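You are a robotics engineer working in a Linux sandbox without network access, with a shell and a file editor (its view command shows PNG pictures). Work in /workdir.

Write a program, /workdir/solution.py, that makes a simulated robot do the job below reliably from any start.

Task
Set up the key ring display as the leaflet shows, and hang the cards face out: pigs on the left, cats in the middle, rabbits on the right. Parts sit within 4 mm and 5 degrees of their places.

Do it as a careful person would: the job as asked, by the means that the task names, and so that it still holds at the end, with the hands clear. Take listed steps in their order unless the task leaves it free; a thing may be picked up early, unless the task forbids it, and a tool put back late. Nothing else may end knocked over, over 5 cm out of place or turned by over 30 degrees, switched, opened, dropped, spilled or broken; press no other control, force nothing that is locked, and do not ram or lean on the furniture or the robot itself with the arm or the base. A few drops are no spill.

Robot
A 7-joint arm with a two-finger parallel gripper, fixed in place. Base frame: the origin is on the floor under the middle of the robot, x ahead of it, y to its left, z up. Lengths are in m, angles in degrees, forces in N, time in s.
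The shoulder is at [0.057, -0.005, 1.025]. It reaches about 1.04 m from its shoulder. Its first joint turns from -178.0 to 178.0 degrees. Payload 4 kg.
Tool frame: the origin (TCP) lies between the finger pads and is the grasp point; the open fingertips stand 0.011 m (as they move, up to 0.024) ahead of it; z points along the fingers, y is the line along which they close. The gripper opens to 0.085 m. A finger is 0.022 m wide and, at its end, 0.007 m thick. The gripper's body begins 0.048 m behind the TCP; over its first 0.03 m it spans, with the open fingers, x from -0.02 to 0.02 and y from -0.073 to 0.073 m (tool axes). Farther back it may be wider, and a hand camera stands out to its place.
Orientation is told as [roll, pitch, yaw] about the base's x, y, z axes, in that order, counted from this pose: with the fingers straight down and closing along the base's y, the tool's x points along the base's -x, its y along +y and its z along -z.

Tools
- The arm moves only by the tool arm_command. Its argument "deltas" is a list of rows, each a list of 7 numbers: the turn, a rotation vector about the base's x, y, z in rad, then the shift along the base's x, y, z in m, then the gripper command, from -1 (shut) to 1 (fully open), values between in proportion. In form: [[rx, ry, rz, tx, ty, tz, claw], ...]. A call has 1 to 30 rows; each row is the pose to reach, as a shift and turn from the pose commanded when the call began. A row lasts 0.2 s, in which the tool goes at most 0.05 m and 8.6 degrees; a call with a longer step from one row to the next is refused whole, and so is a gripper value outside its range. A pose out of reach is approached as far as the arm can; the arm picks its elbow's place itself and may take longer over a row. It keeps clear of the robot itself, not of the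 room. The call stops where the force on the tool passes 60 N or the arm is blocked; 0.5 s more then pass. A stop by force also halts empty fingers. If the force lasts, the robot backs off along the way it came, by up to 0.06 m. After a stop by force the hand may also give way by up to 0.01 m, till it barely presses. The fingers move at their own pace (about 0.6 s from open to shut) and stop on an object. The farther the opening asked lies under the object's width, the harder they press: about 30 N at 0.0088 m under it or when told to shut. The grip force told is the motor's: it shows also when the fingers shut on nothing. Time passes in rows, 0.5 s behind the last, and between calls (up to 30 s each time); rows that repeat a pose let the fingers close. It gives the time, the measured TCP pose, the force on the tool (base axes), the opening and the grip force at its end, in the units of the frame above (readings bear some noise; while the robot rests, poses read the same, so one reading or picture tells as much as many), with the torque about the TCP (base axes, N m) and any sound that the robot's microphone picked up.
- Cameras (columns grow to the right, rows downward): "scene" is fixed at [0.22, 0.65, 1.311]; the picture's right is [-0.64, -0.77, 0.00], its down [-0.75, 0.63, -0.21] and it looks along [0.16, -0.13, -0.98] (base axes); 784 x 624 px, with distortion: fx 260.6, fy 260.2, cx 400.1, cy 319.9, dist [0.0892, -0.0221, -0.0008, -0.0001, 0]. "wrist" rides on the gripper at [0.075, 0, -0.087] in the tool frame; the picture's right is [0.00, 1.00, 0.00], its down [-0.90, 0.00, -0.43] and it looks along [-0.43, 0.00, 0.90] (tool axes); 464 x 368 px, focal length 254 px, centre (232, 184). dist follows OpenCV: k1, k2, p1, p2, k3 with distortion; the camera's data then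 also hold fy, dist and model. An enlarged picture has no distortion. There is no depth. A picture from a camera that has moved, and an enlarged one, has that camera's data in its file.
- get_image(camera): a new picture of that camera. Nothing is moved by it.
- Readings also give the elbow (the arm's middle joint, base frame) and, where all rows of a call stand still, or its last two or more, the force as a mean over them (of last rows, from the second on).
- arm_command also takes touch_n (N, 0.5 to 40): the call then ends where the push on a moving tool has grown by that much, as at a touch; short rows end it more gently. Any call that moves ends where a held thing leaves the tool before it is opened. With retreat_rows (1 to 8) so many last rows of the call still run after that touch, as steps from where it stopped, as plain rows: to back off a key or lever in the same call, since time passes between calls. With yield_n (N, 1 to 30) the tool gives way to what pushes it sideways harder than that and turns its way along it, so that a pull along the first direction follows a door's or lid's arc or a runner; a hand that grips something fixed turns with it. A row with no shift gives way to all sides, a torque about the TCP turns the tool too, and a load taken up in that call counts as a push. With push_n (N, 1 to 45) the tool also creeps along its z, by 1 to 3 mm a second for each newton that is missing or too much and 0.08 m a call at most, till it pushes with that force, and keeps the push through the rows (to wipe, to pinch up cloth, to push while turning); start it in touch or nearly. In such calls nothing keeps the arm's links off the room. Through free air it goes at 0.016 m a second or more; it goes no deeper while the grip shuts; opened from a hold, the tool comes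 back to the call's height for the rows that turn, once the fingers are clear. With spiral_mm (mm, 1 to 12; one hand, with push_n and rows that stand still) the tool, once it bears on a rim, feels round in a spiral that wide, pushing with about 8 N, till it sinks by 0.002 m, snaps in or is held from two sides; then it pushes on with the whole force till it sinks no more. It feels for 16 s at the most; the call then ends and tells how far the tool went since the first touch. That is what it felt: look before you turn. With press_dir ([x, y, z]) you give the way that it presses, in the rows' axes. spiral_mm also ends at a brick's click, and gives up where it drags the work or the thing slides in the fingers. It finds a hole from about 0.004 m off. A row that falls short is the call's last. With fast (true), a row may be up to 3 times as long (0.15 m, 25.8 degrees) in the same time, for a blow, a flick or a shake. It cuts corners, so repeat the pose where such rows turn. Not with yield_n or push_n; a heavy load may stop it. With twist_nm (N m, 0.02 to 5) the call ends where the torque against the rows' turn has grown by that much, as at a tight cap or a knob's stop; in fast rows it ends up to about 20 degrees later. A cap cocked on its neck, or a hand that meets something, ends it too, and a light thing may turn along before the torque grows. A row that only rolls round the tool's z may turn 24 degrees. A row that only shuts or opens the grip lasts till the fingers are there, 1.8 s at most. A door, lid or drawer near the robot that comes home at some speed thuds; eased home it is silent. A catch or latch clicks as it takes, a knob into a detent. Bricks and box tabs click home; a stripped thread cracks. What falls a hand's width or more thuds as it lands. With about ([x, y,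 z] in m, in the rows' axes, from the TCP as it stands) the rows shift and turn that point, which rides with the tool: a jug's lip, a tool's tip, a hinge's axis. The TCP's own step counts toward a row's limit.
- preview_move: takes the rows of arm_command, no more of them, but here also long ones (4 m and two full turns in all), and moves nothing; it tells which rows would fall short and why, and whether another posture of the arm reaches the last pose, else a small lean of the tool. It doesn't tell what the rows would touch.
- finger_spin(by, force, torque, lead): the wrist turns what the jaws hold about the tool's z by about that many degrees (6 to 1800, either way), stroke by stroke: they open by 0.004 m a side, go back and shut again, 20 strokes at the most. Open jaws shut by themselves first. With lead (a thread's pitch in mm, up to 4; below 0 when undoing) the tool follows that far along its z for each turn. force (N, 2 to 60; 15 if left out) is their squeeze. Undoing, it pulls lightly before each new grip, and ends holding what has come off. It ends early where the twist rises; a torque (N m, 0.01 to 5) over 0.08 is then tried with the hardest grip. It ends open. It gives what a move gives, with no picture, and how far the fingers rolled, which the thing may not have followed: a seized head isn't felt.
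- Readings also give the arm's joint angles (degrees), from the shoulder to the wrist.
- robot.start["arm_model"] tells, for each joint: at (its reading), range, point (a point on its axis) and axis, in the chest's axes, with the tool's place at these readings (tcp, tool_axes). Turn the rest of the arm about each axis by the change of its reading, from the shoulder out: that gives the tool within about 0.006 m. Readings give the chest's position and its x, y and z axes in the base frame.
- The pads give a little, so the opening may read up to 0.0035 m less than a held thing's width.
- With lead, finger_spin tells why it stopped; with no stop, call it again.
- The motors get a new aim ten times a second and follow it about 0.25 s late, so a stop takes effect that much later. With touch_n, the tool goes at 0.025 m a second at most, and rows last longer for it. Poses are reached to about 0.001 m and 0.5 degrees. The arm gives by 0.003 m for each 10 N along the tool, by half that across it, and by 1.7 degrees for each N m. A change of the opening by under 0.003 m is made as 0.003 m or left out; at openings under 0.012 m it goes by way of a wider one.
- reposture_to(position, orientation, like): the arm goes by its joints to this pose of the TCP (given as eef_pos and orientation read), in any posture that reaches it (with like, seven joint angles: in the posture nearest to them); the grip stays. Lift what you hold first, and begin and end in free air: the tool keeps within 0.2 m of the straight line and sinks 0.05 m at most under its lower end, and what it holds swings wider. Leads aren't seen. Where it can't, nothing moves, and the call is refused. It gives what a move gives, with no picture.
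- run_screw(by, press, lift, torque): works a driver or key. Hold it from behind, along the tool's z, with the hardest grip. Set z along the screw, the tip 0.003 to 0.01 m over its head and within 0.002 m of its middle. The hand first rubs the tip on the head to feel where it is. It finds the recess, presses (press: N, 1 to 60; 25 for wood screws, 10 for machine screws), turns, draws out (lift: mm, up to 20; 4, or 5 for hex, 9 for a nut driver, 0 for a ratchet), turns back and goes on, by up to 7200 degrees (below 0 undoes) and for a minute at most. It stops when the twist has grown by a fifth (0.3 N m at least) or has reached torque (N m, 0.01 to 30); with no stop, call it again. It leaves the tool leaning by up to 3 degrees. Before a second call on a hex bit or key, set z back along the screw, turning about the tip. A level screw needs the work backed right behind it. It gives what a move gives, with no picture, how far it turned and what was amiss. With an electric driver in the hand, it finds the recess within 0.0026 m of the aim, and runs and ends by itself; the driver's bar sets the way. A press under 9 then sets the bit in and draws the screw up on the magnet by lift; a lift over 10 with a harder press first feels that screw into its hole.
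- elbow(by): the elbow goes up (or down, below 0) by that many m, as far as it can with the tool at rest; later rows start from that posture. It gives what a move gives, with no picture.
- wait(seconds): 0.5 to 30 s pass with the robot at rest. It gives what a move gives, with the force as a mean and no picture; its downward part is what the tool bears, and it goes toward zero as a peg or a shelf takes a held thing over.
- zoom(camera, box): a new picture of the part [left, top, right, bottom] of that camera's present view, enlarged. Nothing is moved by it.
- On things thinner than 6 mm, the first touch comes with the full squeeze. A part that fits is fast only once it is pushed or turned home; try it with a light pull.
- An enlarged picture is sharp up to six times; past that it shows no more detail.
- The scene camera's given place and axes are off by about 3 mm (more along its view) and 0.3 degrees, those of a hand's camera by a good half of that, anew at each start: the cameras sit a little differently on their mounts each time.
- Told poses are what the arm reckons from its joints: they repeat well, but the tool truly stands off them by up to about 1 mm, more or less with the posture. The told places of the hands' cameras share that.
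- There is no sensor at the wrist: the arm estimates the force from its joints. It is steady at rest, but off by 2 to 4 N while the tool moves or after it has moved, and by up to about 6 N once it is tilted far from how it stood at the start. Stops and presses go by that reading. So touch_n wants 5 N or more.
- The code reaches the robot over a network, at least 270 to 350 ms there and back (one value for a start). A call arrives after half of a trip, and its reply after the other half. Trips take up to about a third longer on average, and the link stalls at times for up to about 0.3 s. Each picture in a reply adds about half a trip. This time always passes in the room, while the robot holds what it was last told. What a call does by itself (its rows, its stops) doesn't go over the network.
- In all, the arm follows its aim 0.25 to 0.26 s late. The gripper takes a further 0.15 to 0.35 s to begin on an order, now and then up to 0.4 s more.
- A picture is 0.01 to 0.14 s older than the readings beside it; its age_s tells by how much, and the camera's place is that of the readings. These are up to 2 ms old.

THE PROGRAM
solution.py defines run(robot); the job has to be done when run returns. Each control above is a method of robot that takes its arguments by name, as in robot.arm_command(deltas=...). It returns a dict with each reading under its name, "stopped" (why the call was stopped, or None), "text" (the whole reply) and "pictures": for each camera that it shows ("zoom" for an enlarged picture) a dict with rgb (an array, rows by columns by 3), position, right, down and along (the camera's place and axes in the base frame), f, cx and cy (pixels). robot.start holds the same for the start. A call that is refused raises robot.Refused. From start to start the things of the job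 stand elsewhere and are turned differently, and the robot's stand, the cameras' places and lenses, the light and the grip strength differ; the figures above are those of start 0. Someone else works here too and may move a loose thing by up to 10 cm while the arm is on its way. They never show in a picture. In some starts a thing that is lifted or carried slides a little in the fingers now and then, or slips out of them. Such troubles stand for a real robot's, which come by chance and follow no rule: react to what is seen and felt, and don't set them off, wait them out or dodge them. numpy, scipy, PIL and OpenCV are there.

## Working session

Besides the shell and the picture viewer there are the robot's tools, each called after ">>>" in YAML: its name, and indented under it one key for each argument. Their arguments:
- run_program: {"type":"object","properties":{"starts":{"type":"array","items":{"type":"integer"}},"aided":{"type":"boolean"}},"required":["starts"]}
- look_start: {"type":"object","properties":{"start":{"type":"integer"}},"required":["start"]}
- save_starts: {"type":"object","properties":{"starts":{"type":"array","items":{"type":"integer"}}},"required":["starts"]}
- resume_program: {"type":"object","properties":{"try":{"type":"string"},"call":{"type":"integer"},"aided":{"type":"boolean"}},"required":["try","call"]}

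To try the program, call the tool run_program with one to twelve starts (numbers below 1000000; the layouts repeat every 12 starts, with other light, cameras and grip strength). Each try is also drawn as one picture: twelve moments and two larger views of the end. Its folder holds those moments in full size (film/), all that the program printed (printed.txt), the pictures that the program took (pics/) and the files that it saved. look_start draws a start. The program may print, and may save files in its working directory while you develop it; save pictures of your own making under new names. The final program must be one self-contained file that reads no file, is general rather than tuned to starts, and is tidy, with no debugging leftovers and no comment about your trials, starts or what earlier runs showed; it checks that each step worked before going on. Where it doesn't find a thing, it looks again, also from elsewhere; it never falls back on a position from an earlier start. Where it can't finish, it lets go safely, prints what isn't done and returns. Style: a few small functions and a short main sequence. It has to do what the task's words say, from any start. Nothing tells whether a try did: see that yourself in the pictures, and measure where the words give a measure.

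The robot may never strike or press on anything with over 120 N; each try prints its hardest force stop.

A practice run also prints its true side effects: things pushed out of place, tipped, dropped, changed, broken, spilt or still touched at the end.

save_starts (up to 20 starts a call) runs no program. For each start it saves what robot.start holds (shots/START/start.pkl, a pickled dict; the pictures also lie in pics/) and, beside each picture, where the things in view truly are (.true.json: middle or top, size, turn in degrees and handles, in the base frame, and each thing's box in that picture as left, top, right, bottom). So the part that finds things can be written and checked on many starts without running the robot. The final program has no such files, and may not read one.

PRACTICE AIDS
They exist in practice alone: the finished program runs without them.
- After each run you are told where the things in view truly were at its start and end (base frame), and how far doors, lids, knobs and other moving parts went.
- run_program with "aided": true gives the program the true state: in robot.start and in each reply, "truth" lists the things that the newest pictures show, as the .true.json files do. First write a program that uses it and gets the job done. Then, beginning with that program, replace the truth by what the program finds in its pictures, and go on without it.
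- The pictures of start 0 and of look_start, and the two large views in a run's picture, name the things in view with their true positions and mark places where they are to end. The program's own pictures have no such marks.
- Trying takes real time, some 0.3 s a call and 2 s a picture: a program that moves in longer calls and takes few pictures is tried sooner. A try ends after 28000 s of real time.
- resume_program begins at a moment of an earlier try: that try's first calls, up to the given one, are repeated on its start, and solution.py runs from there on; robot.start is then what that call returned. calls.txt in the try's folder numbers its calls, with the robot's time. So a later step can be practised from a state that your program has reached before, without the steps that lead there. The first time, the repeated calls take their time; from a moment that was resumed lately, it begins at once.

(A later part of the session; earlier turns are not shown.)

```bash
cd /workdir && cat src/a_geometry.py src/b_kinematics.py src/c_motion.py
```

```text
"""Sets up the key ring display from its kit and hangs the cards.

Every part is a small model (edges, colours, boxes, grips). Its pose is found by fitting that model to pictures;
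a grip is chosen that suits both where the part lies and where it goes, with a rest in between where none does.
Poses are 4x4 matrices in the base frame. A box is the pose that maps the cube from -1 to 1 onto it.
"""
import copy
import itertools
import warnings
from contextlib import nullcontext, suppress
from dataclasses import dataclass, field, replace
from operator import itemgetter

import cv2
import numpy as np
from numpy.linalg import inv, norm
from scipy.spatial.transform import Rotation

MM = 0.001
X, Y, Z = np.eye(3)
EYE = np.eye(4)
rng = np.random.default_rng(0)


class Trouble(Exception):
    """A step did not work; the bench has to be looked over again."""


# ---------------------------------------------------------------- geometry

def unit(v):
    return v / np.maximum(norm(v, axis=-1, keepdims=True), 1e-12)


def pose(rotation=np.eye(3), origin=np.zeros(3)):
    rotation, origin = np.asarray(rotation), np.asarray(origin)
    T = np.zeros(np.broadcast_shapes(rotation.shape[:-2], origin.shape[:-1]) + (4, 4))
    T[..., :3, :3], T[..., :3, 3], T[..., 3, 3] = rotation, origin, 1
    return T


def shift(v):
    return pose(origin=v)


def at(x=0.0, y=0.0, z=0.0):
    """A shift given in mm."""
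    return shift(np.stack(np.broadcast_arrays(x, y, z), -1) * MM)


def spin(vectors):
    vectors = np.asarray(vectors, float)
    return Rotation.from_rotvec(vectors.reshape(-1, 3)).as_matrix().reshape(vectors.shape[:-1] + (3, 3))


def turn(axis, degrees):
    return pose(spin(np.radians(degrees)[..., None] * axis))


def facing(z, x, origin=np.zeros(3)):
    """The pose with this z axis whose x axis is nearest to x."""
    z = unit(np.asarray(z, float))
    y = unit(np.cross(z, x))
    return pose(np.stack([np.cross(y, z), y, z], -1), origin)


def origin(T):
    return T[..., :3, 3]


def apply(T, points):
    return points @ np.swapaxes(T[..., :3, :3], -1, -2) + T[..., None, :3, 3]


def products(*families):
    """All products of one pose from each family."""
    T = EYE[None]
    for family in families:
        T = (T[:, None] @ np.reshape(family, (1, -1, 4, 4))).reshape(-1, 4, 4)
    return T


def nudged(T, step, axes=np.eye(3)):
    """T turned about its own origin by step[:3] and shifted by step[3:], both along the given axes."""
    return pose(spin(step[..., :3] @ axes.T) @ T[..., :3, :3], origin(T) + step[..., 3:] @ axes.T)


def step_between(A, B):
    """The step that nudges A onto B."""
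    turned = B[..., :3, :3] @ np.swapaxes(A[..., :3, :3], -1, -2)
    vectors = Rotation.from_matrix(turned.reshape(-1, 3, 3)).as_rotvec().reshape(turned.shape[:-1])
    return np.concatenate([vectors, np.broadcast_to(origin(B) - origin(A), vectors.shape)], -1)


def apart(A, B):
    """Distance (m) and angle (degrees) between poses."""
    step = step_between(A, B)
    return norm(step[..., 3:], axis=-1), np.degrees(norm(step[..., :3], axis=-1))


def straight(A, B, pace, degrees=5):
    """Poses on the straight way from A to B, at most pace and so many degrees apart."""
    distance, angle = apart(A, B)
    count = int(max(distance / pace, angle / degrees)) + 1
    return nudged(A, step_between(A, B) * np.arange(1, count + 1)[:, None] / count)


def level(T):
    """T with its z axis set upright."""
    return facing(Z, T[:3, 0], origin(T))


def heading(v):
    return np.degrees(np.arctan2(v[..., 1], v[..., 0]))


def box(x, y, z):
    """A box from its ranges in mm; a single number is a size about the middle."""
    ranges = np.array([(-r / 2, r / 2) if np.isscalar(r) else sorted(r) for r in (x, y, z)]) * MM
    return pose(np.diag(np.diff(ranges)[:, 0] / 2), ranges.mean(1))


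CORNERS = np.array(list(itertools.product((-1.0, 1.0), repeat=3)))


def gaps(A, B):
    """A lower bound of the distance between boxes A[i] and B[i], by separating axes; below 0 where they overlap."""
    a, b = np.swapaxes(A[:, :3, :3], 1, 2), np.swapaxes(B[:, :3, :3], 1, 2)
    crossed = np.cross(unit(a)[:, :, None], unit(b)[:, None]).reshape(-1, 9, 3) + 1e-5 * unit(a)[:, :1]
    axes = unit(np.concatenate([a, b, crossed], 1))
    spans = np.concatenate([A[:, :3, :3], B[:, :3, :3], (origin(A) - origin(B))[..., None]], 2)
    along = np.abs(axes @ spans)
    return (along[..., 6] - along[..., :6].sum(-1)).max(1)


def clearance(bodies, obstacles, most=0.03, grace=0.0):
    """For each body (a row of boxes), its distance from the nearest obstacle, up to most. Each obstacle counts as
    farther off by its grace."""
    result = np.full(len(bodies), most)
    flat = bodies.reshape(-1, 4, 4)
    reach = np.abs(flat[:, :3, :3]).sum(2)
    for obstacle, extra in zip(obstacles, np.broadcast_to(grace, len(obstacles))):
        distance = np.abs(origin(flat) - origin(obstacle)) - reach - np.abs(obstacle[:3, :3]).sum(1)
        near = np.flatnonzero((distance < most).all(1))
        near = near[result[near // bodies.shape[1]] > -0.01]
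        if len(near):
            found = gaps(flat[near], np.broadcast_to(obstacle, (len(near), 4, 4))) + extra
            np.minimum.at(result, near // bodies.shape[1], found)
    return result


def entering(eye, ways, boxes):
    """After how many times its length each way from the eye first enters a box; inf where it misses all."""
    to_box = inv(boxes)
    start = np.float32(to_box[:, :3] @ np.append(eye, 1))[..., None]
    ways = np.float32(to_box[:, :3, :3]) @ np.float32(ways.T) + np.float32(1e-12)
    first, second = (-1 - start) / ways, (1 - start) / ways
    enter, leave = np.minimum(first, second).max(1), np.maximum(first, second).min(1)
    return np.where((enter > 0) & (enter < leave), enter, np.inf).min(0, initial=np.inf)


def hidden(eye, points, boxes):
    """Which points have a box between them and the eye."""
    return entering(eye, points - eye, boxes) < 1 - 1.5 * MM / norm(points - eye, axis=1)


# ---------------------------------------------------------------- the arm's shape

SHOULDER = np.array([0.06, 0.0, 1.025])
UPPER_ARM, FOREARM, HAND = 0.4208, 0.3143, 0.3095
JOINT_LIMITS = np.array([172, 122, 100, 142, 170, 114, 168.0])
OPEN = 0.085
NO_BOXES = np.zeros((0, 4, 4))
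STAND = np.array([box((-160, 130), (-100, 210), (600, 750)), box((10, 110), 100, (750, 1000)),
                  box((-100, -25), (135, 205), (750, 1500)), at(-30, 200, 1520) @ turn(Z, 45) @ box(100, 230, 90)])


def fingertip(width):
    """How far the fingertips stand ahead of the TCP at this opening."""
    return np.interp(width, [0, 0.02, 0.035, 0.046, 0.06, 0.072, OPEN], [24.1, 23.8, 22.6, 21.2, 18.5, 15.3, 11]) * MM


def hand_boxes(width):
    """The two pads, the backs of the fingers, then the rest of the hand up to the wrist, in the tool frame."""
    w, tip = width / 2 / MM, fingertip(width) / MM
    return np.array([box(22, (s * w, s * (w + 7.5)), (tip - 38, tip)) for s in (-1, 1)]
                    + [box(14, (s * w, s * (w + 13.5)), (tip - 38, tip - 7)) for s in (-1, 1)]
                    + [box(28, 2 * w + 34, (tip - 46, tip - 38)), box(39, 2 * w + 70, (tip - 60, tip - 45)),
                       box(39, 124 + 0.6 * w, (-100, tip - 60)), box(76, 84, (-200, -100)),
                       box((-53, -30), 30, (-122, -84)), box((40, 97), 28, (-125, -83)),
                       box((33, 79), 92, (-170, -134)), box(88, 88, (-355, -200))])


def hand_screens(width):
    """The parts of the hand that hide things from its camera."""
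    w, tip = width / 2 / MM, fingertip(width) / MM
    knuckles = [box(39, (s * (0.8 * w + 2), s * (w + 35)), (-60, tip - 38)) for s in (-1, 1)]
    return np.concatenate([hand_boxes(width)[:4], knuckles, [box(39, 124, (-100, -53))]])


def links(joints):
    """Poses of the upper arm, the forearm and the tool for joint angles."""
    q = np.moveaxis(np.asarray(joints, float), -1, 0)
    upper = shift(SHOULDER) @ turn(Z, q[0]) @ turn(Y, q[1]) @ at(y=-11.8)
    fore = upper @ shift(Z * UPPER_ARM) @ turn(Z, -q[2]) @ turn(Y, q[3]) @ at(y=12.8)
    tool = fore @ shift(Z * FOREARM) @ turn(Z, -q[4]) @ turn(Y, q[5]) @ turn(Z, 180 - q[6]) @ shift(Z * HAND)
    return upper, fore, tool


def arm_boxes(joints):
    upper, fore, _ = links(joints)
    return np.stack([upper @ box(90, 110, (100, 460)), fore @ box(84, 96, (-40, 340))], -3)


def postures(tools, swivels=np.arange(-75.0, 76, 15)):
    """For each tool pose: joint angles for several places of the elbow, and how strained each is (inf: no reach)."""
    to_wrist = (origin(tools) - HAND * tools[:, :3, 2] - SHOULDER)[:, None]
    far = norm(to_wrist, axis=-1, keepdims=True)
    line = to_wrist / far
    foot = (UPPER_ARM ** 2 - FOREARM ** 2 + far ** 2) / (2 * far)
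    up, swivel = unit(Z - line * line[..., 2:]), np.radians(swivels)[:, None]
    radius = np.sqrt(np.maximum(UPPER_ARM ** 2 - foot ** 2, 0))
    elbow = unit(foot * line + radius * (np.cos(swivel) * up + np.sin(swivel) * np.cross(line, up)))
    side = np.where((elbow[..., :2] * line[..., :2]).sum(-1) < 0, -1, 1)
    q1, q2 = heading(elbow * side[..., None]), side * np.degrees(np.arccos(elbow[..., 2]))
    upper = (turn(Z, q1) @ turn(Y, q2))[..., :3, :3]
    fore = (unit(to_wrist - UPPER_ARM * elbow)[..., None, :] @ upper)[..., 0, :]
    q3, q4 = -heading(fore), np.degrees(np.arccos(np.clip(fore[..., 2], -1, 1)))
    wrist = np.swapaxes(upper @ (turn(Z, -q3) @ turn(Y, q4))[..., :3, :3], -1, -2) @ tools[:, None, :3, :3]
    q5, q6 = -heading(wrist[..., 2]), np.degrees(np.arccos(np.clip(wrist[..., 2, 2], -1, 1)))
    q = np.stack([q1, q2, q3, q4, q5, q6, heading(wrist[..., 2, :])], -1)
    q = (np.concatenate([q, q * [1, 1, 1, 1, 1, -1, 1] + [0, 0, 0, 0, 180, 0, 180]], 1) + 180) % 360 - 180
    spare = JOINT_LIMITS - np.abs(q)
    strain = np.abs(q) @ [0, 0, 0.006, 0, 0.003, 0, 0.001] + 0.04 * np.maximum(15 - spare, 0).sum(-1)
    strain += np.maximum(far[..., 0] - 0.70, 0) / 0.02
    return q, np.where((spare > 0).all(-1) & (far[..., 0] < 0.731), strain, np.inf)


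def efforts(ways, obstacles=NO_BOXES):
    """For ways made of tool poses: the postures at their starts, and the cost of going the way from each."""
    joints, strain = postures(ways.reshape(-1, 4, 4))
    joints, strain = joints.reshape(*ways.shape[:2], -1, 7), strain.reshape(*ways.shape[:2], -1)
    jumps = np.abs(np.diff(joints, axis=1)).max((1, 3), initial=0)
    joints, cost = joints[:, 0], strain.max(1) + 0.02 * np.maximum(jumps - 45, 0)
    room = clearance(arm_boxes(joints[np.isfinite(cost)]), np.concatenate([obstacles, STAND]), 0.02)
    cost[np.isfinite(cost)] += np.where(room < 0.01, np.inf, 50 * (0.02 - room))
    return joints, cost


def reaching(tool, joints):
    """The joint angles near the given ones that reach this pose exactly."""
    for _ in range(3):
        tools = links(joints + np.eye(8, 7, -1))[2]
        slopes = step_between(tools[0], tools[1:]).T
        joints = joints + np.linalg.lstsq(slopes, step_between(tools[0], tool), rcond=0.01)[0]
    return joints


# ---------------------------------------------------------------- moving the arm

FLIP = np.diag([-1.0, 1, -1])
BERTH = 25 * MM


def between(first, last, degrees=3):
    """Postures along the straight way in joint space."""
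    return np.linspace(first, last, int(np.abs(last - first).max() / degrees) + 2)


def swings_wide(first, last):
    """Whether the tool strays too far from the straight line for one reposture."""
    way = origin(links(between(first, last))[2])
    aside = norm(way - np.linspace(way[0], way[-1], len(way)), axis=1).max()
    return aside > 0.12 or way[:, 2].min() < min(way[0, 2], way[-1, 2]) - 0.03


class Arm:
    """The robot with its last readings, the opening asked of its fingers, and what it holds at which pose in the tool."""

    def __init__(self, robot):
        self.robot, self.asked, self.gripped, self.held, self.hold = robot, OPEN, 0, None, EYE
        self.note(robot.start)

    def take(self, thing):
        self.held, self.hold = thing, inv(self.tool) @ thing.pose

    def boxes(self):
        """The hand and what it holds, in the tool frame."""
        return np.concatenate([hand_boxes(self.width), self.hold @ self.held.kind.shape.boxes if self.held else NO_BOXES])

    def screens(self):
        """What of the hand and its load hides things from its camera, in the tool frame."""
        return np.concatenate([hand_screens(self.width), self.hold @ self.held.kind.shape.screens if self.held else NO_BOXES])

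    def note(self, reply):
        rotation = Rotation.from_euler("xyz", reply["orientation"], degrees=True).as_matrix()
        self.tool, self.joints = pose(rotation @ FLIP, reply["eef_pos"]), np.array(reply["joint angles"])
        self.width, self.force, self.reply = reply["width"], np.array(reply["force"]), reply
        if self.held:
            self.held.pose = self.tool @ self.hold
            if self.width < self.gripped - 3.5 * MM:
                self.held.lost, self.held = True, None
                raise Trouble("a thing slipped out of the fingers")
        return reply["stopped"]

    def rows(self, steps, **options):
        claw = float(np.clip(2 * self.asked / OPEN - 1, -1, 1))
        return self.note(self.robot.arm_command(deltas=[[*map(float, step), claw] for step in steps], **options))

    def fingers(self, opening):
        self.asked = opening
        self.rows(np.zeros((4, 6)))

    def follow(self, poses, **options):
        """Go through these poses, one a row. Gives the reason if the move was stopped."""
        last = self.tool
        for first in range(0, len(poses), 30):
            part = poses[first:first + 30]
            stopped, last = self.rows(step_between(last, part), **options), part[-1]
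            if stopped:
                return stopped

    def line(self, goal, pace=0.025, **options):
        return self.follow(straight(self.tool, goal, pace), **options)

    def go(self, goal, pace=0.025):
        """Go straight through free air, and make sure of having arrived."""
        for _ in range(2):
            if self.line(goal, pace):
                raise Trouble("the arm met something")
            distance, angle = apart(self.tool, goal)
            if distance < 1.5 * MM and angle < 1:
                return
        if distance > 3 * MM or angle > 2:
            raise Trouble("the arm fell short of a pose")

    def feel(self, goal, way, pace, force=6):
        """Come to the goal along a direction, unless something is in the way: a touch that is felt twice in the
        same spot. Gives whether the way was free."""
        left = np.inf
        for _ in range(5):
            before, left = left, (origin(goal) - origin(self.tool)) @ way
            if before - left < MM or before < np.inf and left < 3 * MM:
                break
            if not self.follow(straight(shift(-left * way) @ goal, goal, pace), touch_n=force):
                return True
            pace = min(pace, 2 * MM)
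        return False

    def bodies(self, joints):
        return np.concatenate([links(joints)[2][:, None] @ self.boxes(), arm_boxes(joints)], 1)

    def stops(self, goal, obstacles):
        """Free postures round the way to a goal, those with the least detour first."""
        stops = self.joints + np.clip(rng.uniform(-0.3, 1.3, (300, 1)), 0, 1) * (goal - self.joints)
        stops += rng.normal(size=(300, 7)) * rng.uniform(3, 35, (300, 1)) * [0.5, 0.7, 0.5, 0.7, 0.7, 0.7, 0.7]
        stops = stops[(np.abs(stops) < JOINT_LIMITS).all(1) & (stops[:, 3] > 10)]
        stops = stops[clearance(self.bodies(stops), obstacles) > BERTH]
        detour = sum(norm(stops - end, axis=1) + 400 * apart(links(stops)[2], links(end)[2])[0] for end in (self.joints, goal))
        return stops[np.argsort(detour)]

    def route(self, goal, obstacles):
        """Postures from here to the goal with free straight ways between them, or None. The ways keep a berth from
        each obstacle as wide as their ends do, and shun the posture with both shoulder and wrist stretched straight."""
        ends = np.array([self.joints, goal])
        bodies, bent = self.bodies(ends), min(np.hypot(ends[:, 1], ends[:, 5]).min(), 25) - 3
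        grace = [BERTH - clearance(bodies, [obstacle], BERTH).min() for obstacle in obstacles]

        def free(joints):
            return (np.hypot(joints[:, 1], joints[:, 5]).min() > bent
                    and clearance(self.bodies(joints), obstacles, BERTH, grace).min() > BERTH - 3 * MM)

        def joined(ways, stop):
            """The first of these ways, or one that ends near the stop, led on to the stop; None if none is free."""
            near = sorted(ways[1:], key=lambda way: norm(way[-1] - stop) + 15 * len(way))
            return next((way + [stop] for way in ways[:1] + near[:2] if free(between(way[-1], stop))), None)

        leaving, arriving = [[self.joints]], [[goal]]
        if clearance(bodies[1:], obstacles)[0] < 5 * MM:
            return None
        if joined(leaving, goal):
            return [goal]
        for _ in range(3):
            for stop in self.stops(goal, obstacles)[::2]:
                out, back = joined(leaving, stop), joined(arriving, stop)
                if out and back:
                    return out[1:] + back[-2::-1]
                leaving, arriving = leaving + [out] * bool(out), arriving + [back] * bool(back)

    def reposture(self, joints, splits=3):
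        """Go by the joints, in halves where the way is too curved for one go."""
        if not (splits and swings_wide(self.joints, joints)):
            tool = links(joints)[2]
            with warnings.catch_warnings():
                warnings.simplefilter("ignore")
                angles = Rotation.from_matrix(tool[:3, :3] @ FLIP).as_euler("xyz", degrees=True)
            try:
                if self.note(self.robot.reposture_to(position=origin(tool).tolist(), orientation=angles.tolist(),
                                                     like=joints.tolist())):
                    raise Trouble("the arm met something on its way")
                return True
            except self.robot.Refused:
                splits = min(splits, 2)
        return splits and self.reposture((self.joints + joints) / 2, splits - 1) and self.reposture(joints, splits - 1)

    def clear_of(self, tool, obstacles):
        """A pose with room all round, as near to this one as a straight way out leads."""
        ways = unit(np.array([Z, -tool[:3, 2], Z - tool[:3, 2], *(rng.normal(size=(30, 3)) + Z - tool[:3, 2])]))
        lengths = np.arange(13) * 0.01
        tools = (shift(ways[:, None] * lengths[:, None]) @ tool).reshape(-1, 1, 4, 4)
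        room = clearance(tools @ self.boxes(), obstacles, 1.5 * BERTH).reshape(len(ways), -1)
        if room[0, 0] > BERTH:
            return tool
        worth = room - 0.1 * lengths - 0.004 * np.minimum(efforts(tools)[1].min(1), 99).reshape(room.shape)
        worth[np.minimum.accumulate(room, 1) < room[0, 0] - MM] = -np.inf
        return tool if worth.max() < worth[0, 0] + 3 * MM else tools[worth.argmax(), 0]

    def leave(self, obstacles):
        if (outside := self.clear_of(self.tool, obstacles)) is not self.tool:
            self.line(outside, 0.012)

    def reach(self, goal, obstacles, then=()):
        """Go round the obstacles to a pose, in a posture from which straight moves reach the poses in then.
        Gives whether there is a way."""
        self.leave(obstacles)
        outside = self.clear_of(goal, obstacles)
        (joints,), (cost,) = efforts(np.array([[outside, goal, *then]]), obstacles)
        cost += 0.004 * np.abs(joints - self.joints).max(1)
        for best in np.argsort(cost)[:min(5, np.isfinite(cost).sum())]:
            stops = self.route(reaching(outside, joints[best]), np.concatenate([obstacles, STAND]))
            if stops and all(self.reposture(stop) for stop in stops):
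                if outside is not goal:
                    self.go(goal, 0.012)
                return True
        return False

    def travel(self, goal, obstacles, then=()):
        if not self.reach(goal, obstacles, then):
            raise Trouble("the arm found no way")
```

```bash
cd /workdir && cat src/d_shapes.py src/e_kit.py src/f_vision.py
```

```text
# ---------------------------------------------------------------- shapes

class Shape:
    """What a thing looks like and the room it takes, built up from pieces given in mm."""

    def __init__(self, name, grain):
        self.name, self.grain = name, grain * MM
        self.edges = np.zeros((0, 4, 3))    # middle, extent, normals of the faces on its two sides
        self.rounded = np.zeros(0, bool)    # such an edge shows only on the outline
        self.spots = np.zeros((0, 2, 3))    # middle, normal times area
        self.colours = np.zeros(0, "U12")
        self.boxes = self.screens = NO_BOXES

    def edge(self, first, last, left, right, rounded=False, weight=1):
        count = int(np.ceil(norm(last - first) / self.grain))
        step = (last - first) / count
        rows = [[first + (i + 0.5) * step, weight * step, left, right] for i in range(count)]
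        self.edges, self.rounded = np.concatenate([self.edges, rows]), np.append(self.rounded, [rounded] * count)

    def paint(self, middles, areas, colour):
        self.spots = np.concatenate([self.spots, np.stack(np.broadcast_arrays(middles, areas), 1)])
        self.colours = np.append(self.colours, [colour] * len(middles))

    def face(self, middle, u, v, colour, weight=1):
        """Paint the rectangle middle +- u +- v, which faces along u x v."""
        counts = [int(np.ceil(norm(side) / self.grain)) for side in (u, v)]
        grid = np.array(list(itertools.product(*[(2 * np.arange(n) + 1) / n - 1 for n in counts])))
        self.paint(middle + grid @ np.array([u, v]), 4 * weight * np.cross(u, v) / len(grid), colour)

    def solid(self, *boxes, screen=True):
        self.boxes = np.concatenate([self.boxes, boxes])
        return self.screened(*boxes) if screen else self

    def screened(self, *boxes):
        self.screens = np.concatenate([self.screens, boxes])
        return self

    def bare(self, region):
        """Take the paint off within a box."""
        kept = np.abs(apply(inv(region), self.spots[:, 0])).max(1) > 1
        self.spots, self.colours = self.spots[kept], self.colours[kept]
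        return self

    def block(self, body, colour, ends=1):
        """A box, whose short edges count ends times."""
        middle, sides = origin(body), body[:3, :3].T
        for u, v, w in (np.roll(sides, k, 0) for k in range(3)):
            for s, t in itertools.product((-1, 1), repeat=2):
                self.edge(middle + s * v + t * w - u, middle + s * v + t * w + u, unit(s * v), unit(t * w),
                          weight=ends if norm(u) < 0.016 else 1)
            for s in (-1, 1):
                self.face(middle + s * w, s * u, v, colour)
        return self.solid(body)

    def line(self, points, normal, weight=1):
        points = np.array(points) * MM
        for first, last in zip(points, points[1:]):
            self.edge(first, last, normal, normal, weight=weight)
        return self

    def mark(self, place, width, height, colour=None, round=False, weight=1):
        """An outline in the xy plane of place, such as a label or the rim of a hole, and the colour within it."""
        angles = np.radians(np.arange(0, 361, 22.5) if round else np.arange(45, 406, 90))
        rim = np.stack([width * np.cos(angles), height * np.sin(angles), 0 * angles], 1) * (0.51 if round else 0.7071)
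        self.line(apply(place, rim * MM) / MM, place[:3, 2], weight)
        if colour:
            self.bare(place @ box(width, height, 1))
            half = MM * (0.35 if round else 0.5)
            self.face(origin(place), place[:3, 0] * width * half, place[:3, 1] * height * half, colour, weight)
        return self

    def turned(self, profile, colour, rounded=False):
        """A body turned about z; its profile lists radius and height from the bottom up."""
        profile = np.array(profile) * MM
        slopes = unit(np.diff(profile, axis=0))[:, ::-1] * [1, -1]

        def around(point, degrees):
            return np.array([point[0] * np.cos(np.radians(degrees)), point[0] * np.sin(np.radians(degrees)), point[1]])

        for angle, (i, slope) in itertools.product(range(0, 360, 20), enumerate(slopes)):
            low, high = profile[i], profile[i + 1]
            self.edge(around(low, angle), around(high, angle), around(slope, angle - 10), around(slope, angle + 10), True)
            if i:
                self.edge(around(low, angle - 10), around(low, angle + 10), around(slopes[i - 1], angle),
                          around(slope, angle), rounded, 1 if rounded else 2)
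            if angle % 60 == 0:
                count = int(np.ceil(norm(high - low) / self.grain / 2))
                middles = [around(low + (high - low) * (k + 0.5) / count, angle + 20 * k) for k in range(count)]
                area = norm(high - low) * (low[0] + high[0]) * np.pi / 6 / count
                self.paint(np.array(middles), area * np.array([around(slope, angle + 20 * k) for k in range(count)]), colour)
        return self


def joined(*pieces):
    """One shape out of (shape, pose) pairs."""
    whole = Shape(pieces[0][0].name, 0)
    for shape, T in pieces:
        for name in ("edges", "spots"):
            rows = getattr(shape, name) @ T[:3, :3].T
            rows[:, 0] += origin(T)
            setattr(whole, name, np.concatenate([getattr(whole, name), rows]))
        whole.rounded, whole.colours = np.append(whole.rounded, shape.rounded), np.append(whole.colours, shape.colours)
        whole.boxes = np.concatenate([whole.boxes, T @ shape.boxes])
        whole.screens = np.concatenate([whole.screens, T @ shape.screens])
    return whole


# ---------------------------------------------------------------- the kit
# Each part has the axes it will have in the display: x to the right, y to the back, z up.

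FRONT = turn(X, 90)
HALF_TURNS = np.array([EYE, turn(X, 180), turn(Y, 180), turn(Z, 180)])
SPINS = turn(Z, np.arange(0.0, 360, 15))
COLUMNS = (-62, 0, 62)


@dataclass(eq=False)
class Kind:
    """A kind of thing: its shape and colour, how many there are, how it can lie, and which turns leave it the same."""
    shape: Shape
    colour: str
    count: int
    lies: list
    alike: np.ndarray = field(default_factory=lambda: EYE[None])
    same: np.ndarray = field(default_factory=lambda: EYE[None])
    least: tuple = (0.45, 0.45, 0.01)


@dataclass(eq=False)
class Thing:
    kind: Kind
    pose: np.ndarray
    lost: bool = False

    @property
    def boxes(self):
        return self.pose @ self.kind.shape.boxes

    @property
    def corners(self):
        return apply(self.boxes, CORNERS).reshape(-1, 3)

    @property
    def screens(self):
        return self.pose @ self.kind.shape.screens


def plinth():
    shape = Shape("plinth", 12).block(box(280, 114.6, 30), "red wood")
    for x in (-110, 110):
        shape.mark(at(x, 12.5, 15), 30.9, 30.9, weight=4)
    return shape.mark(at(y=-57.5) @ FRONT, 152, 20, "grey")


def post():
    shape = Shape("post", 9).block(box(29.8, 29.8, (-109, 111)), "red wood", 2).solid(box(26, 26, (-111, -109)))
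    shape.line([(14.9, 7.9, 111), (14.9, 7.9, -87), (14.9, -7.9, -87), (14.9, -7.9, 111)], X)
    shape.line([(14.9, 7.9, -87), (14.9, -7.9, -87)], X, weight=5)
    shape.line([(14.9, 7.9, 111), (6.2, 7.9, 111), (6.2, -7.9, 111), (14.9, -7.9, 111)], Z, weight=3)
    return shape.mark(at(-4.5, 0, 111), 8.7, 8.7, round=True, weight=3)


def panel():
    shape = Shape("panel", 10).block(box(206, 15, 84), "pale wood", 3)
    for x in COLUMNS:
        shape.mark(at(x, -7.5, 28) @ FRONT, 8.7, 8.9, "dark", round=True, weight=3)
    return shape


def header():
    return Shape("header", 9).block(box(206, 15, 52), "green", 3)


def finial():
    egg = [(10.6 * np.sin(a), -14.2 * np.cos(a)) for a in np.radians(np.arange(20, 181, 16))]
    shape = Shape("finial", 3).turned([(0, -21), (4, -21), (4, -13)], "").bare(box(50, 50, 50))
    shape.turned(egg, "white", rounded=True).screened(box(12, 12, 16))
    return shape.solid(box(19, 19, (-13, 14)), box(7.6, 7.6, (-21, -13)), screen=False)


def peg():
    profile = [(0, -25), (2.7, -25), (3.94, -23), (3.94, 23), (2.7, 25), (0, 25)]
    return Shape("peg", 4).turned(profile, "dark wood").bare(box(9, 9, (24, 26))).solid(box(7.6, 7.6, 50), screen=False).screened(box(5, 5, 48))


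def card(colour):
    shape = Shape(colour + " card", 4).block(box(46, 2.3, 76), colour).solid(box(20, (-13, -1), (-22, -2)))
    shape.mark(at(0, -1.15, -4.5) @ FRONT, 41, 41, "grey").bare(box(26, 9, (-25, 2)))
    for side in (FRONT, inv(FRONT)):
        shape.mark(at(z=26.3) @ side @ at(z=1.15), 12, 12, "-" + colour, round=True, weight=3)
    return shape


def holder(name, size, places, opening, round=False):
    """A block of the kit, with its origin under its middle and slots or holes in its top."""
    shape = Shape(name, 11).block(box(*size[:2], (0, size[2])), "pale wood")
    shape.colours[shape.spots[:, 1, 2] > 0] = "bright wood"
    for x, y in places:
        shape.mark(at(x, y, size[2]), *opening, round=round)
    return Kind(shape, "bright wood", 1, [EYE], least=(0.4, 0.05, 0.05))


def leaflet():
    sheet = Shape("leaflet", 20).block(box(420, (0, 3), (0, 297)), "white")
    return joined((sheet, turn(X, -30))).solid(box(420, (60, 150), (0, 90)), screen=False)


FLAT = [turn(X, 90), turn(X, -90)]
PLINTH = Kind(plinth(), "red wood", 1, [EYE], HALF_TURNS[::3], least=(0.55, 0.3, 0.01))
POST = Kind(post(), "red wood", 2, [turn(Y, -90), EYE], products(HALF_TURNS[:2], SPINS[::6]), least=(0.55, 0.3, 0.01))
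PANEL = Kind(panel(), "pale wood", 2, [EYE, *FLAT], HALF_TURNS, least=(0.45, 0.35, 0.01))
HEADER = Kind(header(), "green", 1, [EYE, turn(Y, 90), *FLAT], HALF_TURNS, least=(0.35, 0.5, 0.01))
FINIAL = Kind(finial(), "white", 2, [EYE, turn(X, 84)], same=SPINS)
PEG = Kind(peg(), "dark wood", 6, [FRONT], same=products(HALF_TURNS[:2], SPINS), least=(0.6, 0.15, 0.01))
CARDS = [Kind(card(colour), colour, 2, FLAT * 2 + list(turn(X, np.array([30.0, 60, 120, -30, -60, -120]))), HALF_TURNS)
         for colour in ("pink", "yellow", "blue")]

RACK_SLOTS = [(0, y) for y in (-55, 0, 55)]
CARD_SLOTS = list(itertools.product((-80, 0, 80), (-35, 35)))
PEG_HOLES = list(itertools.product((-82.5, -27.5, 27.5, 82.5), (-27.5, 27.5)))
RACK = holder("rack", (230, 150, 20), RACK_SLOTS, (209, 18))
CARD_BLOCK = holder("card block", (230, 110, 18), CARD_SLOTS, (48, 3.4))
PEG_BLOCK = holder("peg block", (210, 100, 20), PEG_HOLES, (9, 9), round=True)
LEAFLET = Kind(leaflet(), "white", 1, [EYE], least=(0.4, 0.35, 0.01))

KINDS = [RACK, CARD_BLOCK, PEG_BLOCK, LEAFLET, PLINTH, HEADER, *CARDS, FINIAL, PANEL, POST, PEG]

# How the kit is packed on its board, and where in each holder the parts stand.
PACKING = {RACK: at(-295.6, 73.5), CARD_BLOCK: at(295, 75.7), PEG_BLOCK: at(290.3, -89)}
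BENCH_HEIGHT = 0.75
WALLS = np.array([box((-900, -540), 2000, (0, 1500)), box(2000, (330, 700), (0, 1500)), box((680, 900), 2000, (0, 1500))])
BOARD, TABLE = box(880, 330, (-9, 0)), box(1400, (-230, 700), (-300, -9))
SLOTS = {**{kind: (RACK, products(at(*np.transpose(RACK_SLOTS), height), HALF_TURNS[::3]), 14)
            for kind, height in ((PANEL, 48), (HEADER, 32))},
         PEG: (PEG_BLOCK, at(*np.transpose(PEG_HOLES), 31), 14), FINIAL: (PEG_BLOCK, at(*np.transpose(PEG_HOLES), 32.8), 8.2),
         **{kind: (CARD_BLOCK, products(at(*np.transpose(CARD_SLOTS), 43), HALF_TURNS[::3]), 13) for kind in CARDS}}
LAID_OUT = {**PACKING, POST: at(-290, np.array([-62, -127]), 15) @ turn(Y, -90),
            LEAFLET: products(at(x=np.arange(-400, 401, 20)), at(y=np.arange(190, 331, 14), z=-9), turn(Z, np.arange(-15.0, 16, 5)))}


# ---------------------------------------------------------------- seeing

# Ranges of hue (degrees), saturation and lightness, on log scales in which the bench top is the reference,
# and for thin things how much darker they are than what lies beside them.
ANY = (-999, 999)
COLOURS = {
    "pink": [(-18, 45), (0.17, 2), ANY], "yellow": [(-110, -68), (0.42, 3), (-1.2, 2)],
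    "blue": [(115, 170), (0.17, 2), ANY], "green": [(-185, -135), (0.15, 2), ANY],
    "white": [ANY, (-1, 0.15), (-0.25, 2)], "grey": [ANY, (-1, 0.24), (-1.2, 2)], "dark": [ANY, ANY, (-5, -0.45)],
    "red wood": [(-50.5, -25), (0.17, 0.7), ANY], "dark wood": [(-62, 0), (0.15, 2), (-5, -0.2), (0.17, 9)],
    "pale wood": [(-100, -56), (0.14, 0.55), (-0.6, 2)], "bright wood": [(-100, -56), (0.14, 0.45), (0.24, 2)]}
SOFTNESS = (3, 0.04, 0.1, 0.1)
WHITE_FROM_BENCH = np.array([-0.19, 0.28, 0], np.float32)


def tones(rgb):
    """Red and blue against green, and lightness, on log scales."""
    logs = np.log(cv2.GaussianBlur(np.float32(rgb), (0, 0), 0.8) + 6)
    return cv2.transform(logs, np.float32([[1, -1, 0], [0, -1, 1], [0.5, 0.5, 0]]))


class View:
    """A picture without distortion, its camera, what is known to stand in it, and maps of its edges and colours."""

    def __init__(self, rgb, camera, f, centre, white, hand=NO_BOXES):
        self.rgb, self.camera, self.f, self.centre = cv2.GaussianBlur(np.float32(rgb), (0, 0), 0.7), camera, f, centre
        self.eye, self.size = origin(camera), np.array(rgb.shape[1::-1])
        red, blue, light = cv2.split(tones(rgb) - white)
        darker = cv2.morphologyEx(light, cv2.MORPH_BLACKHAT, np.ones((int(0.04 * f) * 2 + 1,) * 2))
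        self.features, self.maps = (np.degrees(np.arctan2(blue, red)), np.hypot(red, blue), light, darker), {}
        self.depth = np.pad(np.full(self.size[::-1] - 8, np.inf, np.float32), 4)
        self.screen(hand, afresh=False)
        self.past_hand = self.depth.copy()

    def pixels(self, points):
        local = (points - self.eye) @ self.camera[:3, :3]
        return local[..., :2] / np.maximum(local[..., 2:], 0.02) * self.f + self.centre

    def rays(self, pixels):
        return np.append((pixels - self.centre) / self.f, np.ones((len(pixels), 1)), 1) @ self.camera[:3, :3].T

    def screen(self, boxes, afresh=True):
        """Take what lies behind these boxes as out of sight."""
        if afresh:
            self.depth = self.past_hand.copy()
        for body, corners in zip(boxes, self.pixels(apply(boxes, CORNERS))):
            (left, top), (right, bottom) = np.clip([corners.min(0), corners.max(0) + 1], 0, self.size).astype(int)
            part = self.depth[top:bottom, left:right]
            rays = self.rays(np.mgrid[top:bottom, left:right][::-1].reshape(2, -1).T)
            np.minimum(part, entering(self.eye, rays, body[None]).reshape(part.shape) + 2 * MM, part)

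    def spend(self, colour, boxes):
        """Take this colour within the outlines of these boxes as accounted for."""
        spent = np.zeros(self.depth.shape, np.uint8)
        for corners in self.pixels(apply(boxes, CORNERS)):
            cv2.fillConvexPoly(spent, cv2.convexHull(np.int32(corners.round())), 1)
        self.map(colour)[cv2.dilate(spent, np.ones((5, 5))) > 0] = -0.2
        self.maps = {key: found for key, found in self.maps.items() if key[0] != colour or not key[1]}

    def edge_map(self):
        """Edge strength from 0 to 1, as a complex number at twice the angle across the edge."""
        light = cv2.blur(self.rgb.mean(2), (7, 7))[..., None] + 40
        gx, gy = (cv2.Sobel(self.rgb, -1, *order, scale=0.125) / light for order in ((1, 0), (0, 1)))
        doubled = ((gx + 1j * gy) ** 2).sum(2)
        return doubled / (np.abs(doubled) + 0.05 ** 2)

    def colour_map(self, colour):
        """From 1, where the colour is, down to -0.6."""
        inside = [np.minimum(feature - low, high - feature) / soft
                  for feature, (low, high), soft in zip(self.features, COLOURS[colour], SOFTNESS)]
        return np.clip(np.min(inside, 0), -0.6, 1)

    def map(self, name, blur=0):
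        if (name, blur) not in self.maps and blur:
            sharp = self.map(name)
            planes = sharp.view(np.float32).reshape(*sharp.shape, -1)
            self.maps[name, blur] = cv2.GaussianBlur(planes, (0, 0), blur).view(sharp.dtype).reshape(sharp.shape)
        elif (name, blur) not in self.maps:
            self.maps[name, blur] = self.edge_map() if name == "edges" else self.colour_map(name)
        return self.maps[name, blur]

    def project(self, poses, points):
        """For the same points at many poses: pixels as complex numbers, their indices, and which are in sight."""
        cameras = np.float32((inv(self.camera) @ poses)[:, :3].transpose(1, 0, 2).reshape(-1, 4))
        x, y, z = (cameras @ np.float32(np.append(points, np.ones((len(points), 1)), 1).T)).reshape(3, len(poses), -1)
        scale = np.float32(self.f) / np.maximum(z, 0.02)
        u, v = x * scale + np.float32(self.centre[0]), y * scale + np.float32(self.centre[1])
        column, row = (np.clip(w + 0.5, 0, int(size) - 1).astype(np.intp) for w, size in zip((u, v), self.size))
        index = row * self.size[0] + column
        return u + 1j * v, index, (z > 0) & (z < self.depth.take(index))

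    def sees(self, shape, T, points):
        """Which of these points of a shape at T are in sight."""
        return self.project(T[None], points)[2][0] & ~hidden(self.eye, apply(T, points), T @ shape.screens)


def showing(shape, eyes):
    """Which edges face each of these eyes, which are given in the shape's own axes."""
    left, right = (eyes @ shape.edges[:, k].T > (shape.edges[:, 0] * shape.edges[:, k]).sum(1) for k in (2, 3))
    return np.where(shape.rounded, left != right, left | right)


def match(shape, poses, views, vague):
    """How well colours and edges of the shape agree with the views at each pose, for poses vague by so many m."""
    score = np.zeros(len(poses))
    area, radius = norm(shape.spots[:, 1], axis=1).sum(), norm(shape.edges[:, 0], axis=1).max()
    outline = norm(shape.edges[:, 1], axis=1) @ np.where(shape.rounded, 0.12, 1)
    for view in views:
        local = apply(inv(view.camera), origin(poses))
        bounds = np.stack([-view.centre, view.size - view.centre]) / view.f * local[:, None, 2:]
        near = (np.abs(local[:, :2] - bounds.mean(1)) < np.ptp(bounds, axis=1) / 2 + 1.3 * radius).all(1)
        if not near.any():
            continue
        T = poses[near]
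        eyes = ((view.eye - origin(T))[:, None] @ T[:, :3, :3])[:, 0]
        distance = norm(eyes, axis=1)
        blur = 2 ** int(np.clip(np.round(np.log2(vague * view.f / np.median(distance))), 0, 4))
        _, index, seen = view.project(T, shape.spots[:, 0])
        seen = seen * np.maximum(eyes @ shape.spots[:, 1].T - (shape.spots[:, 0] * shape.spots[:, 1]).sum(1), 0)
        for colour in sorted(set(shape.colours)):
            these = shape.colours == colour
            found = (view.map(colour.lstrip("-"), blur // 2).take(index[:, these]) * seen[:, these]).sum(1)
            score[near] += found / distance / area * (-3 if colour[0] == "-" else 3)
        shown = showing(shape, eyes)
        rows = np.flatnonzero(shown.any(0))
        middles, index, seen = view.project(T, shape.edges[rows, 0])
        along = view.project(T, shape.edges[rows, 0] + shape.edges[rows, 1] / 10)[0] - middles
        found = -(view.map("edges", blur).take(index) * along.conj() ** 2).real / (np.abs(along) + 1e-6)
        score[near] += (found * (seen & shown[:, rows])).sum(1) * distance / view.f * 25 * blur ** 0.6 / outline
    return score


def climb(shape, starts, views, spread, axes=np.eye(3), rounds=8, crowd=56):
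    """From each start, the best matching pose within about spread (a step), by the cross-entropy method."""
    best, root = np.zeros((len(starts), 1, 6)), np.tile(np.eye(6), (len(starts), 1, 1))
    middle = best
    for vague in np.geomspace(max(spread[3:].max() / 2, 0.7 * MM), 0.5 * MM, rounds):
        steps = np.concatenate([best, middle + rng.normal(size=(len(starts), crowd, 6)) @ root], 1)
        poses = nudged(starts[:, None], steps * spread, axes)
        score = match(shape, poses.reshape(-1, 4, 4), views, vague).reshape(len(starts), -1) - 0.004 * (steps ** 2).sum(2)
        elite = np.take_along_axis(steps, np.argsort(-score)[:, :crowd // 7, None], 1)
        away, best, middle = elite - middle, elite[:, :1], elite.mean(1, keepdims=True)
        scatter = 0.75 * np.swapaxes(away, 1, 2) @ away / away.shape[1] + 0.2 * np.swapaxes(root, 1, 2) @ root
        root = np.swapaxes(np.linalg.cholesky(scatter), 1, 2)
    return nudged(starts, best[:, 0] * spread, axes), score.max(1)


def edge_misses(shape, T, view, reach):
    """For the edges in sight: middles, directions across them in the picture, how far off the picture's nearest
    edge within reach (m) is, in pixels and in reaches, how strong that edge is, and their lengths in pixels."""
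    shown = showing(shape, apply(inv(T), view.eye[None]))[0] & view.sees(shape, T, shape.edges[:, 0])
    middles, extents = apply(T, shape.edges[shown, 0]), shape.edges[shown, 1] @ T[:3, :3].T
    pixels = view.pixels(middles)
    along = (view.pixels(middles + extents / 10) - pixels) * 10
    across, reach = unit(along[:, ::-1] * [1, -1]), max(reach * view.f / norm(view.eye - origin(T)), 1.2)
    if not shown.any():
        return middles, across, *np.zeros((4, 0))
    offsets = np.arange(-np.ceil(1.5 * reach) - 1, np.ceil(1.5 * reach) + 1.1, 0.5)
    grid = np.float32(pixels[:, None] + across[:, None] * offsets[:, None])
    profile = sum(cv2.remap(view.rgb, grid + np.float32(k * unit(along)[:, None]), None, cv2.INTER_LINEAR,
                            borderMode=cv2.BORDER_REPLICATE) for k in (-1.5, 0, 1.5)) / 3
    slope = norm(profile[:, 2:] - profile[:, :-2], axis=2)
    strength = 1 - 1 / (1 + (slope / (profile[:, 1:-1].mean(2) + 40) / 0.03) ** 2)
    before, here, after = slope[:, :-2], slope[:, 1:-1], slope[:, 2:]
    peaks = (here >= before) * (here > after) * strength[:, 1:-1]
    pick = np.arange(len(peaks)), (peaks * here ** 0.5 * np.exp(-(offsets[2:-2] / reach) ** 2)).argmax(1)
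    fine = 0.25 * (after - before)[pick] / np.maximum((2 * here - before - after)[pick], 1e-6)
    off = offsets[2:-2][pick[1]] + np.clip(fine, -0.5, 0.5)
    return middles, across, off, off / reach, peaks[pick], norm(along, axis=1)


def refine(shape, T, prior, views, spread, axes=np.eye(3)):
    """T moved onto the edges in the views, and held near prior as far as spread says. Each 10 mm of edge is
    trusted to half a pixel and 0.12 mm."""
    for reach in np.array([1.5, 1, 0.7, 0.5, 0.4, 0.4]) * MM:
        from_prior = (step_between(prior, T).reshape(2, 3) @ axes).ravel()
        rows, misses = [np.diag(1 / spread)], [-from_prior / spread]
        for view in views:
            middles, across, off, share, strength, length = edge_misses(shape, T, view, reach)
            moved = apply(nudged(T, np.eye(6) * 1e-5, axes) @ inv(T), middles)
            slopes = ((view.pixels(moved) - view.pixels(middles)) * across).sum(2).T / 1e-5
            per_mm = view.f * MM / norm(middles - view.eye, axis=1)
            weight = np.sqrt(strength * length / per_mm / 10 / (1 + (share / 0.4) ** 2)) / np.hypot(0.5, 0.12 * per_mm)
            rows.append(slopes * weight[:, None])
            misses.append(off * weight)
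        T = nudged(T, np.linalg.lstsq(np.concatenate(rows), np.concatenate(misses), rcond=None)[0], axes)
    return T


def agreement(kind, T, views):
    """The shares of the edges and of the colour in sight that the views bear out, and how much is in sight."""
    shape, edges, colours = kind.shape, np.array([0, 1e-6]), np.array([0, 1e-10])
    middles, areas = np.swapaxes(shape.spots[shape.colours == kind.colour], 0, 1)
    for view in views:
        _, _, _, share, strength, length = edge_misses(shape, T, view, 0.6 * MM)
        edges += length @ (strength * np.exp(-share ** 2)), length.sum()
        seen = np.maximum((unit(apply(inv(T), view.eye[None]) - middles) * areas).sum(1), 0) * view.sees(shape, T, middles)
        colours += seen @ (view.map(kind.colour).take(view.project(T[None], middles)[1][0]) > 0), seen.sum()
    return np.array([edges[0] / edges[1], colours[0] / colours[1], colours[1] / (norm(areas, axis=1).sum() + 1e-8)])


def darkness(view, poses, outline, outward):
    """For each pose: how much darker the view is just within an outline (in mm) than just outside it."""
    inside, outside = (view.features[2].take(view.project(poses, (outline + s * outward) * MM)[1]) for s in (-0.7, 0.7))
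    return np.minimum(outside - inside, 0.6).mean(1)


def leeway(tilt, yaw, across, up):
    """A spread: degrees about the level axes and the upright one, mm along them."""
    return np.concatenate([np.radians([tilt, tilt, yaw]), np.array([across, across, up]) * MM])


def slack(kind, mm):
    """The spread within which no corner of a thing on the bench moves by much more than so many mm."""
    angle = np.degrees(mm * MM / norm(kind.shape.edges[:, 0], axis=1).max())
    return leeway(angle, 1.5 * angle, mm, mm / 2)


def best_fit(kind, starts, views, spread, axes=np.eye(3)):
    """The pose near one of the starts that matches the views best, and how far they bear it out."""
    starts = np.reshape(starts, (-1, 4, 4))
    found, score = climb(kind.shape, starts, views, spread, axes)
    found = np.array([refine(kind.shape, found[k], starts[k], views, spread, axes) for k in np.argsort(-score)[:4]])
    best = found[match(kind.shape, found, views, 0.5 * MM).argmax()]
    shares = agreement(kind, best, views)
    FITLOG(kind, starts[0], best, views, shares, (shares > kind.least).all(), axes)
    return best, shares


def slid(kind, T, views):
    """T, or a pose along the length of a long thing that matches clearly better: its long edges fit there as well."""
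    sizes = norm(kind.shape.boxes[0, :3, :3], axis=0)
    if sizes.max() < 0.1:
        return T
    slides = np.arange(-50, 51) * 2 * MM
    poses = T @ shift(slides[:, None] * np.eye(3)[sizes.argmax()])
    scores = match(kind.shape, poses, views, MM)
    return T if scores.max() < 1.03 * scores[np.abs(slides) < 5 * MM].max() else poses[scores.argmax()]


def fit(kind, starts, views, spread):
    """The best fit, or None if the views don't show such a thing there."""
    best, shares = best_fit(kind, starts, views, spread)
    if (better := slid(kind, best, views) if kind.lies else best) is not best:
        best, shares = best_fit(kind, better, views, spread)
    return best if (shares > kind.least).all() else None


def track(thing, kind, views, spreads, axes=np.eye(3), enough=0.78):
    """Set a thing's pose by these views: within the first spread, unless a wider one matches clearly better.
    Gives how far its farthest corner has moved."""
    before, fits = thing.corners, []
    for count, spread in zip((4, 5, 8), spreads):
        starts = nudged(thing.pose, rng.normal(size=(count, 6)) * (spread - spreads[0]) * 0.7, axes)
        found, (edges, colour, _) = best_fit(kind, starts, views, spread, axes)
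        if edges > min(kind.least[0], 0.42) and colour > kind.least[1] - 0.38:
            fits.append((edges - 0.12 * (spread is not spreads[0]), found))
            if edges > enough:
                break
    if not fits:
        raise Trouble(f"the {kind.shape.name} is not where it was thought to be")
    thing.pose = max(fits, key=itemgetter(0))[1]
    return norm(thing.corners - before, axis=1).max()


def settled(kind, T):
    """T, set exactly upright or flat where a thing of this kind nearly is so."""
    axes = T[:3, 2:3].T if len(kind.same) > 1 else T[:3, :3].T
    up = max(np.concatenate([axes, -axes]), key=lambda axis: axis[2])
    return T if kind in CARDS or up[2] < 0.99 else nudged(T, np.append(np.cross(up, Z), np.zeros(3)))


def in_sight(thing, views):
    """The thing's kind without what is hidden of it, so that no fit gains by drawing it out of its place."""
    shape = copy.copy(thing.kind.shape)
    edges, spots = (np.any([view.sees(shape, thing.pose, rows[:, 0]) for view in views], 0)
                    for rows in (shape.edges, shape.spots))
    if not edges.any():
        raise Trouble(f"the {shape.name} is hidden")
    shape.edges, shape.rounded = shape.edges[edges], shape.rounded[edges]
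    if spots.any():
        shape.spots, shape.colours = shape.spots[spots], shape.colours[spots]
    return replace(thing.kind, shape=shape)


def refit(thing, views, mm):
    """Track a thing that stands or lies within about so many mm of where it was."""
    wide, thing.pose = slack(thing.kind, mm), settled(thing.kind, thing.pose)
    steady = thing.kind not in CARDS and np.abs(thing.pose[2, :3]).max() > 0.9999
    close = np.minimum(wide, leeway(0.3, 90, 99, 0.7) if steady else leeway(3, 90, 99, 99))
    return track(thing, in_sight(thing, views), views, [close, *(np.minimum(k * wide, leeway(6, 90, 99, 99)) for k in (2, 4))])
```

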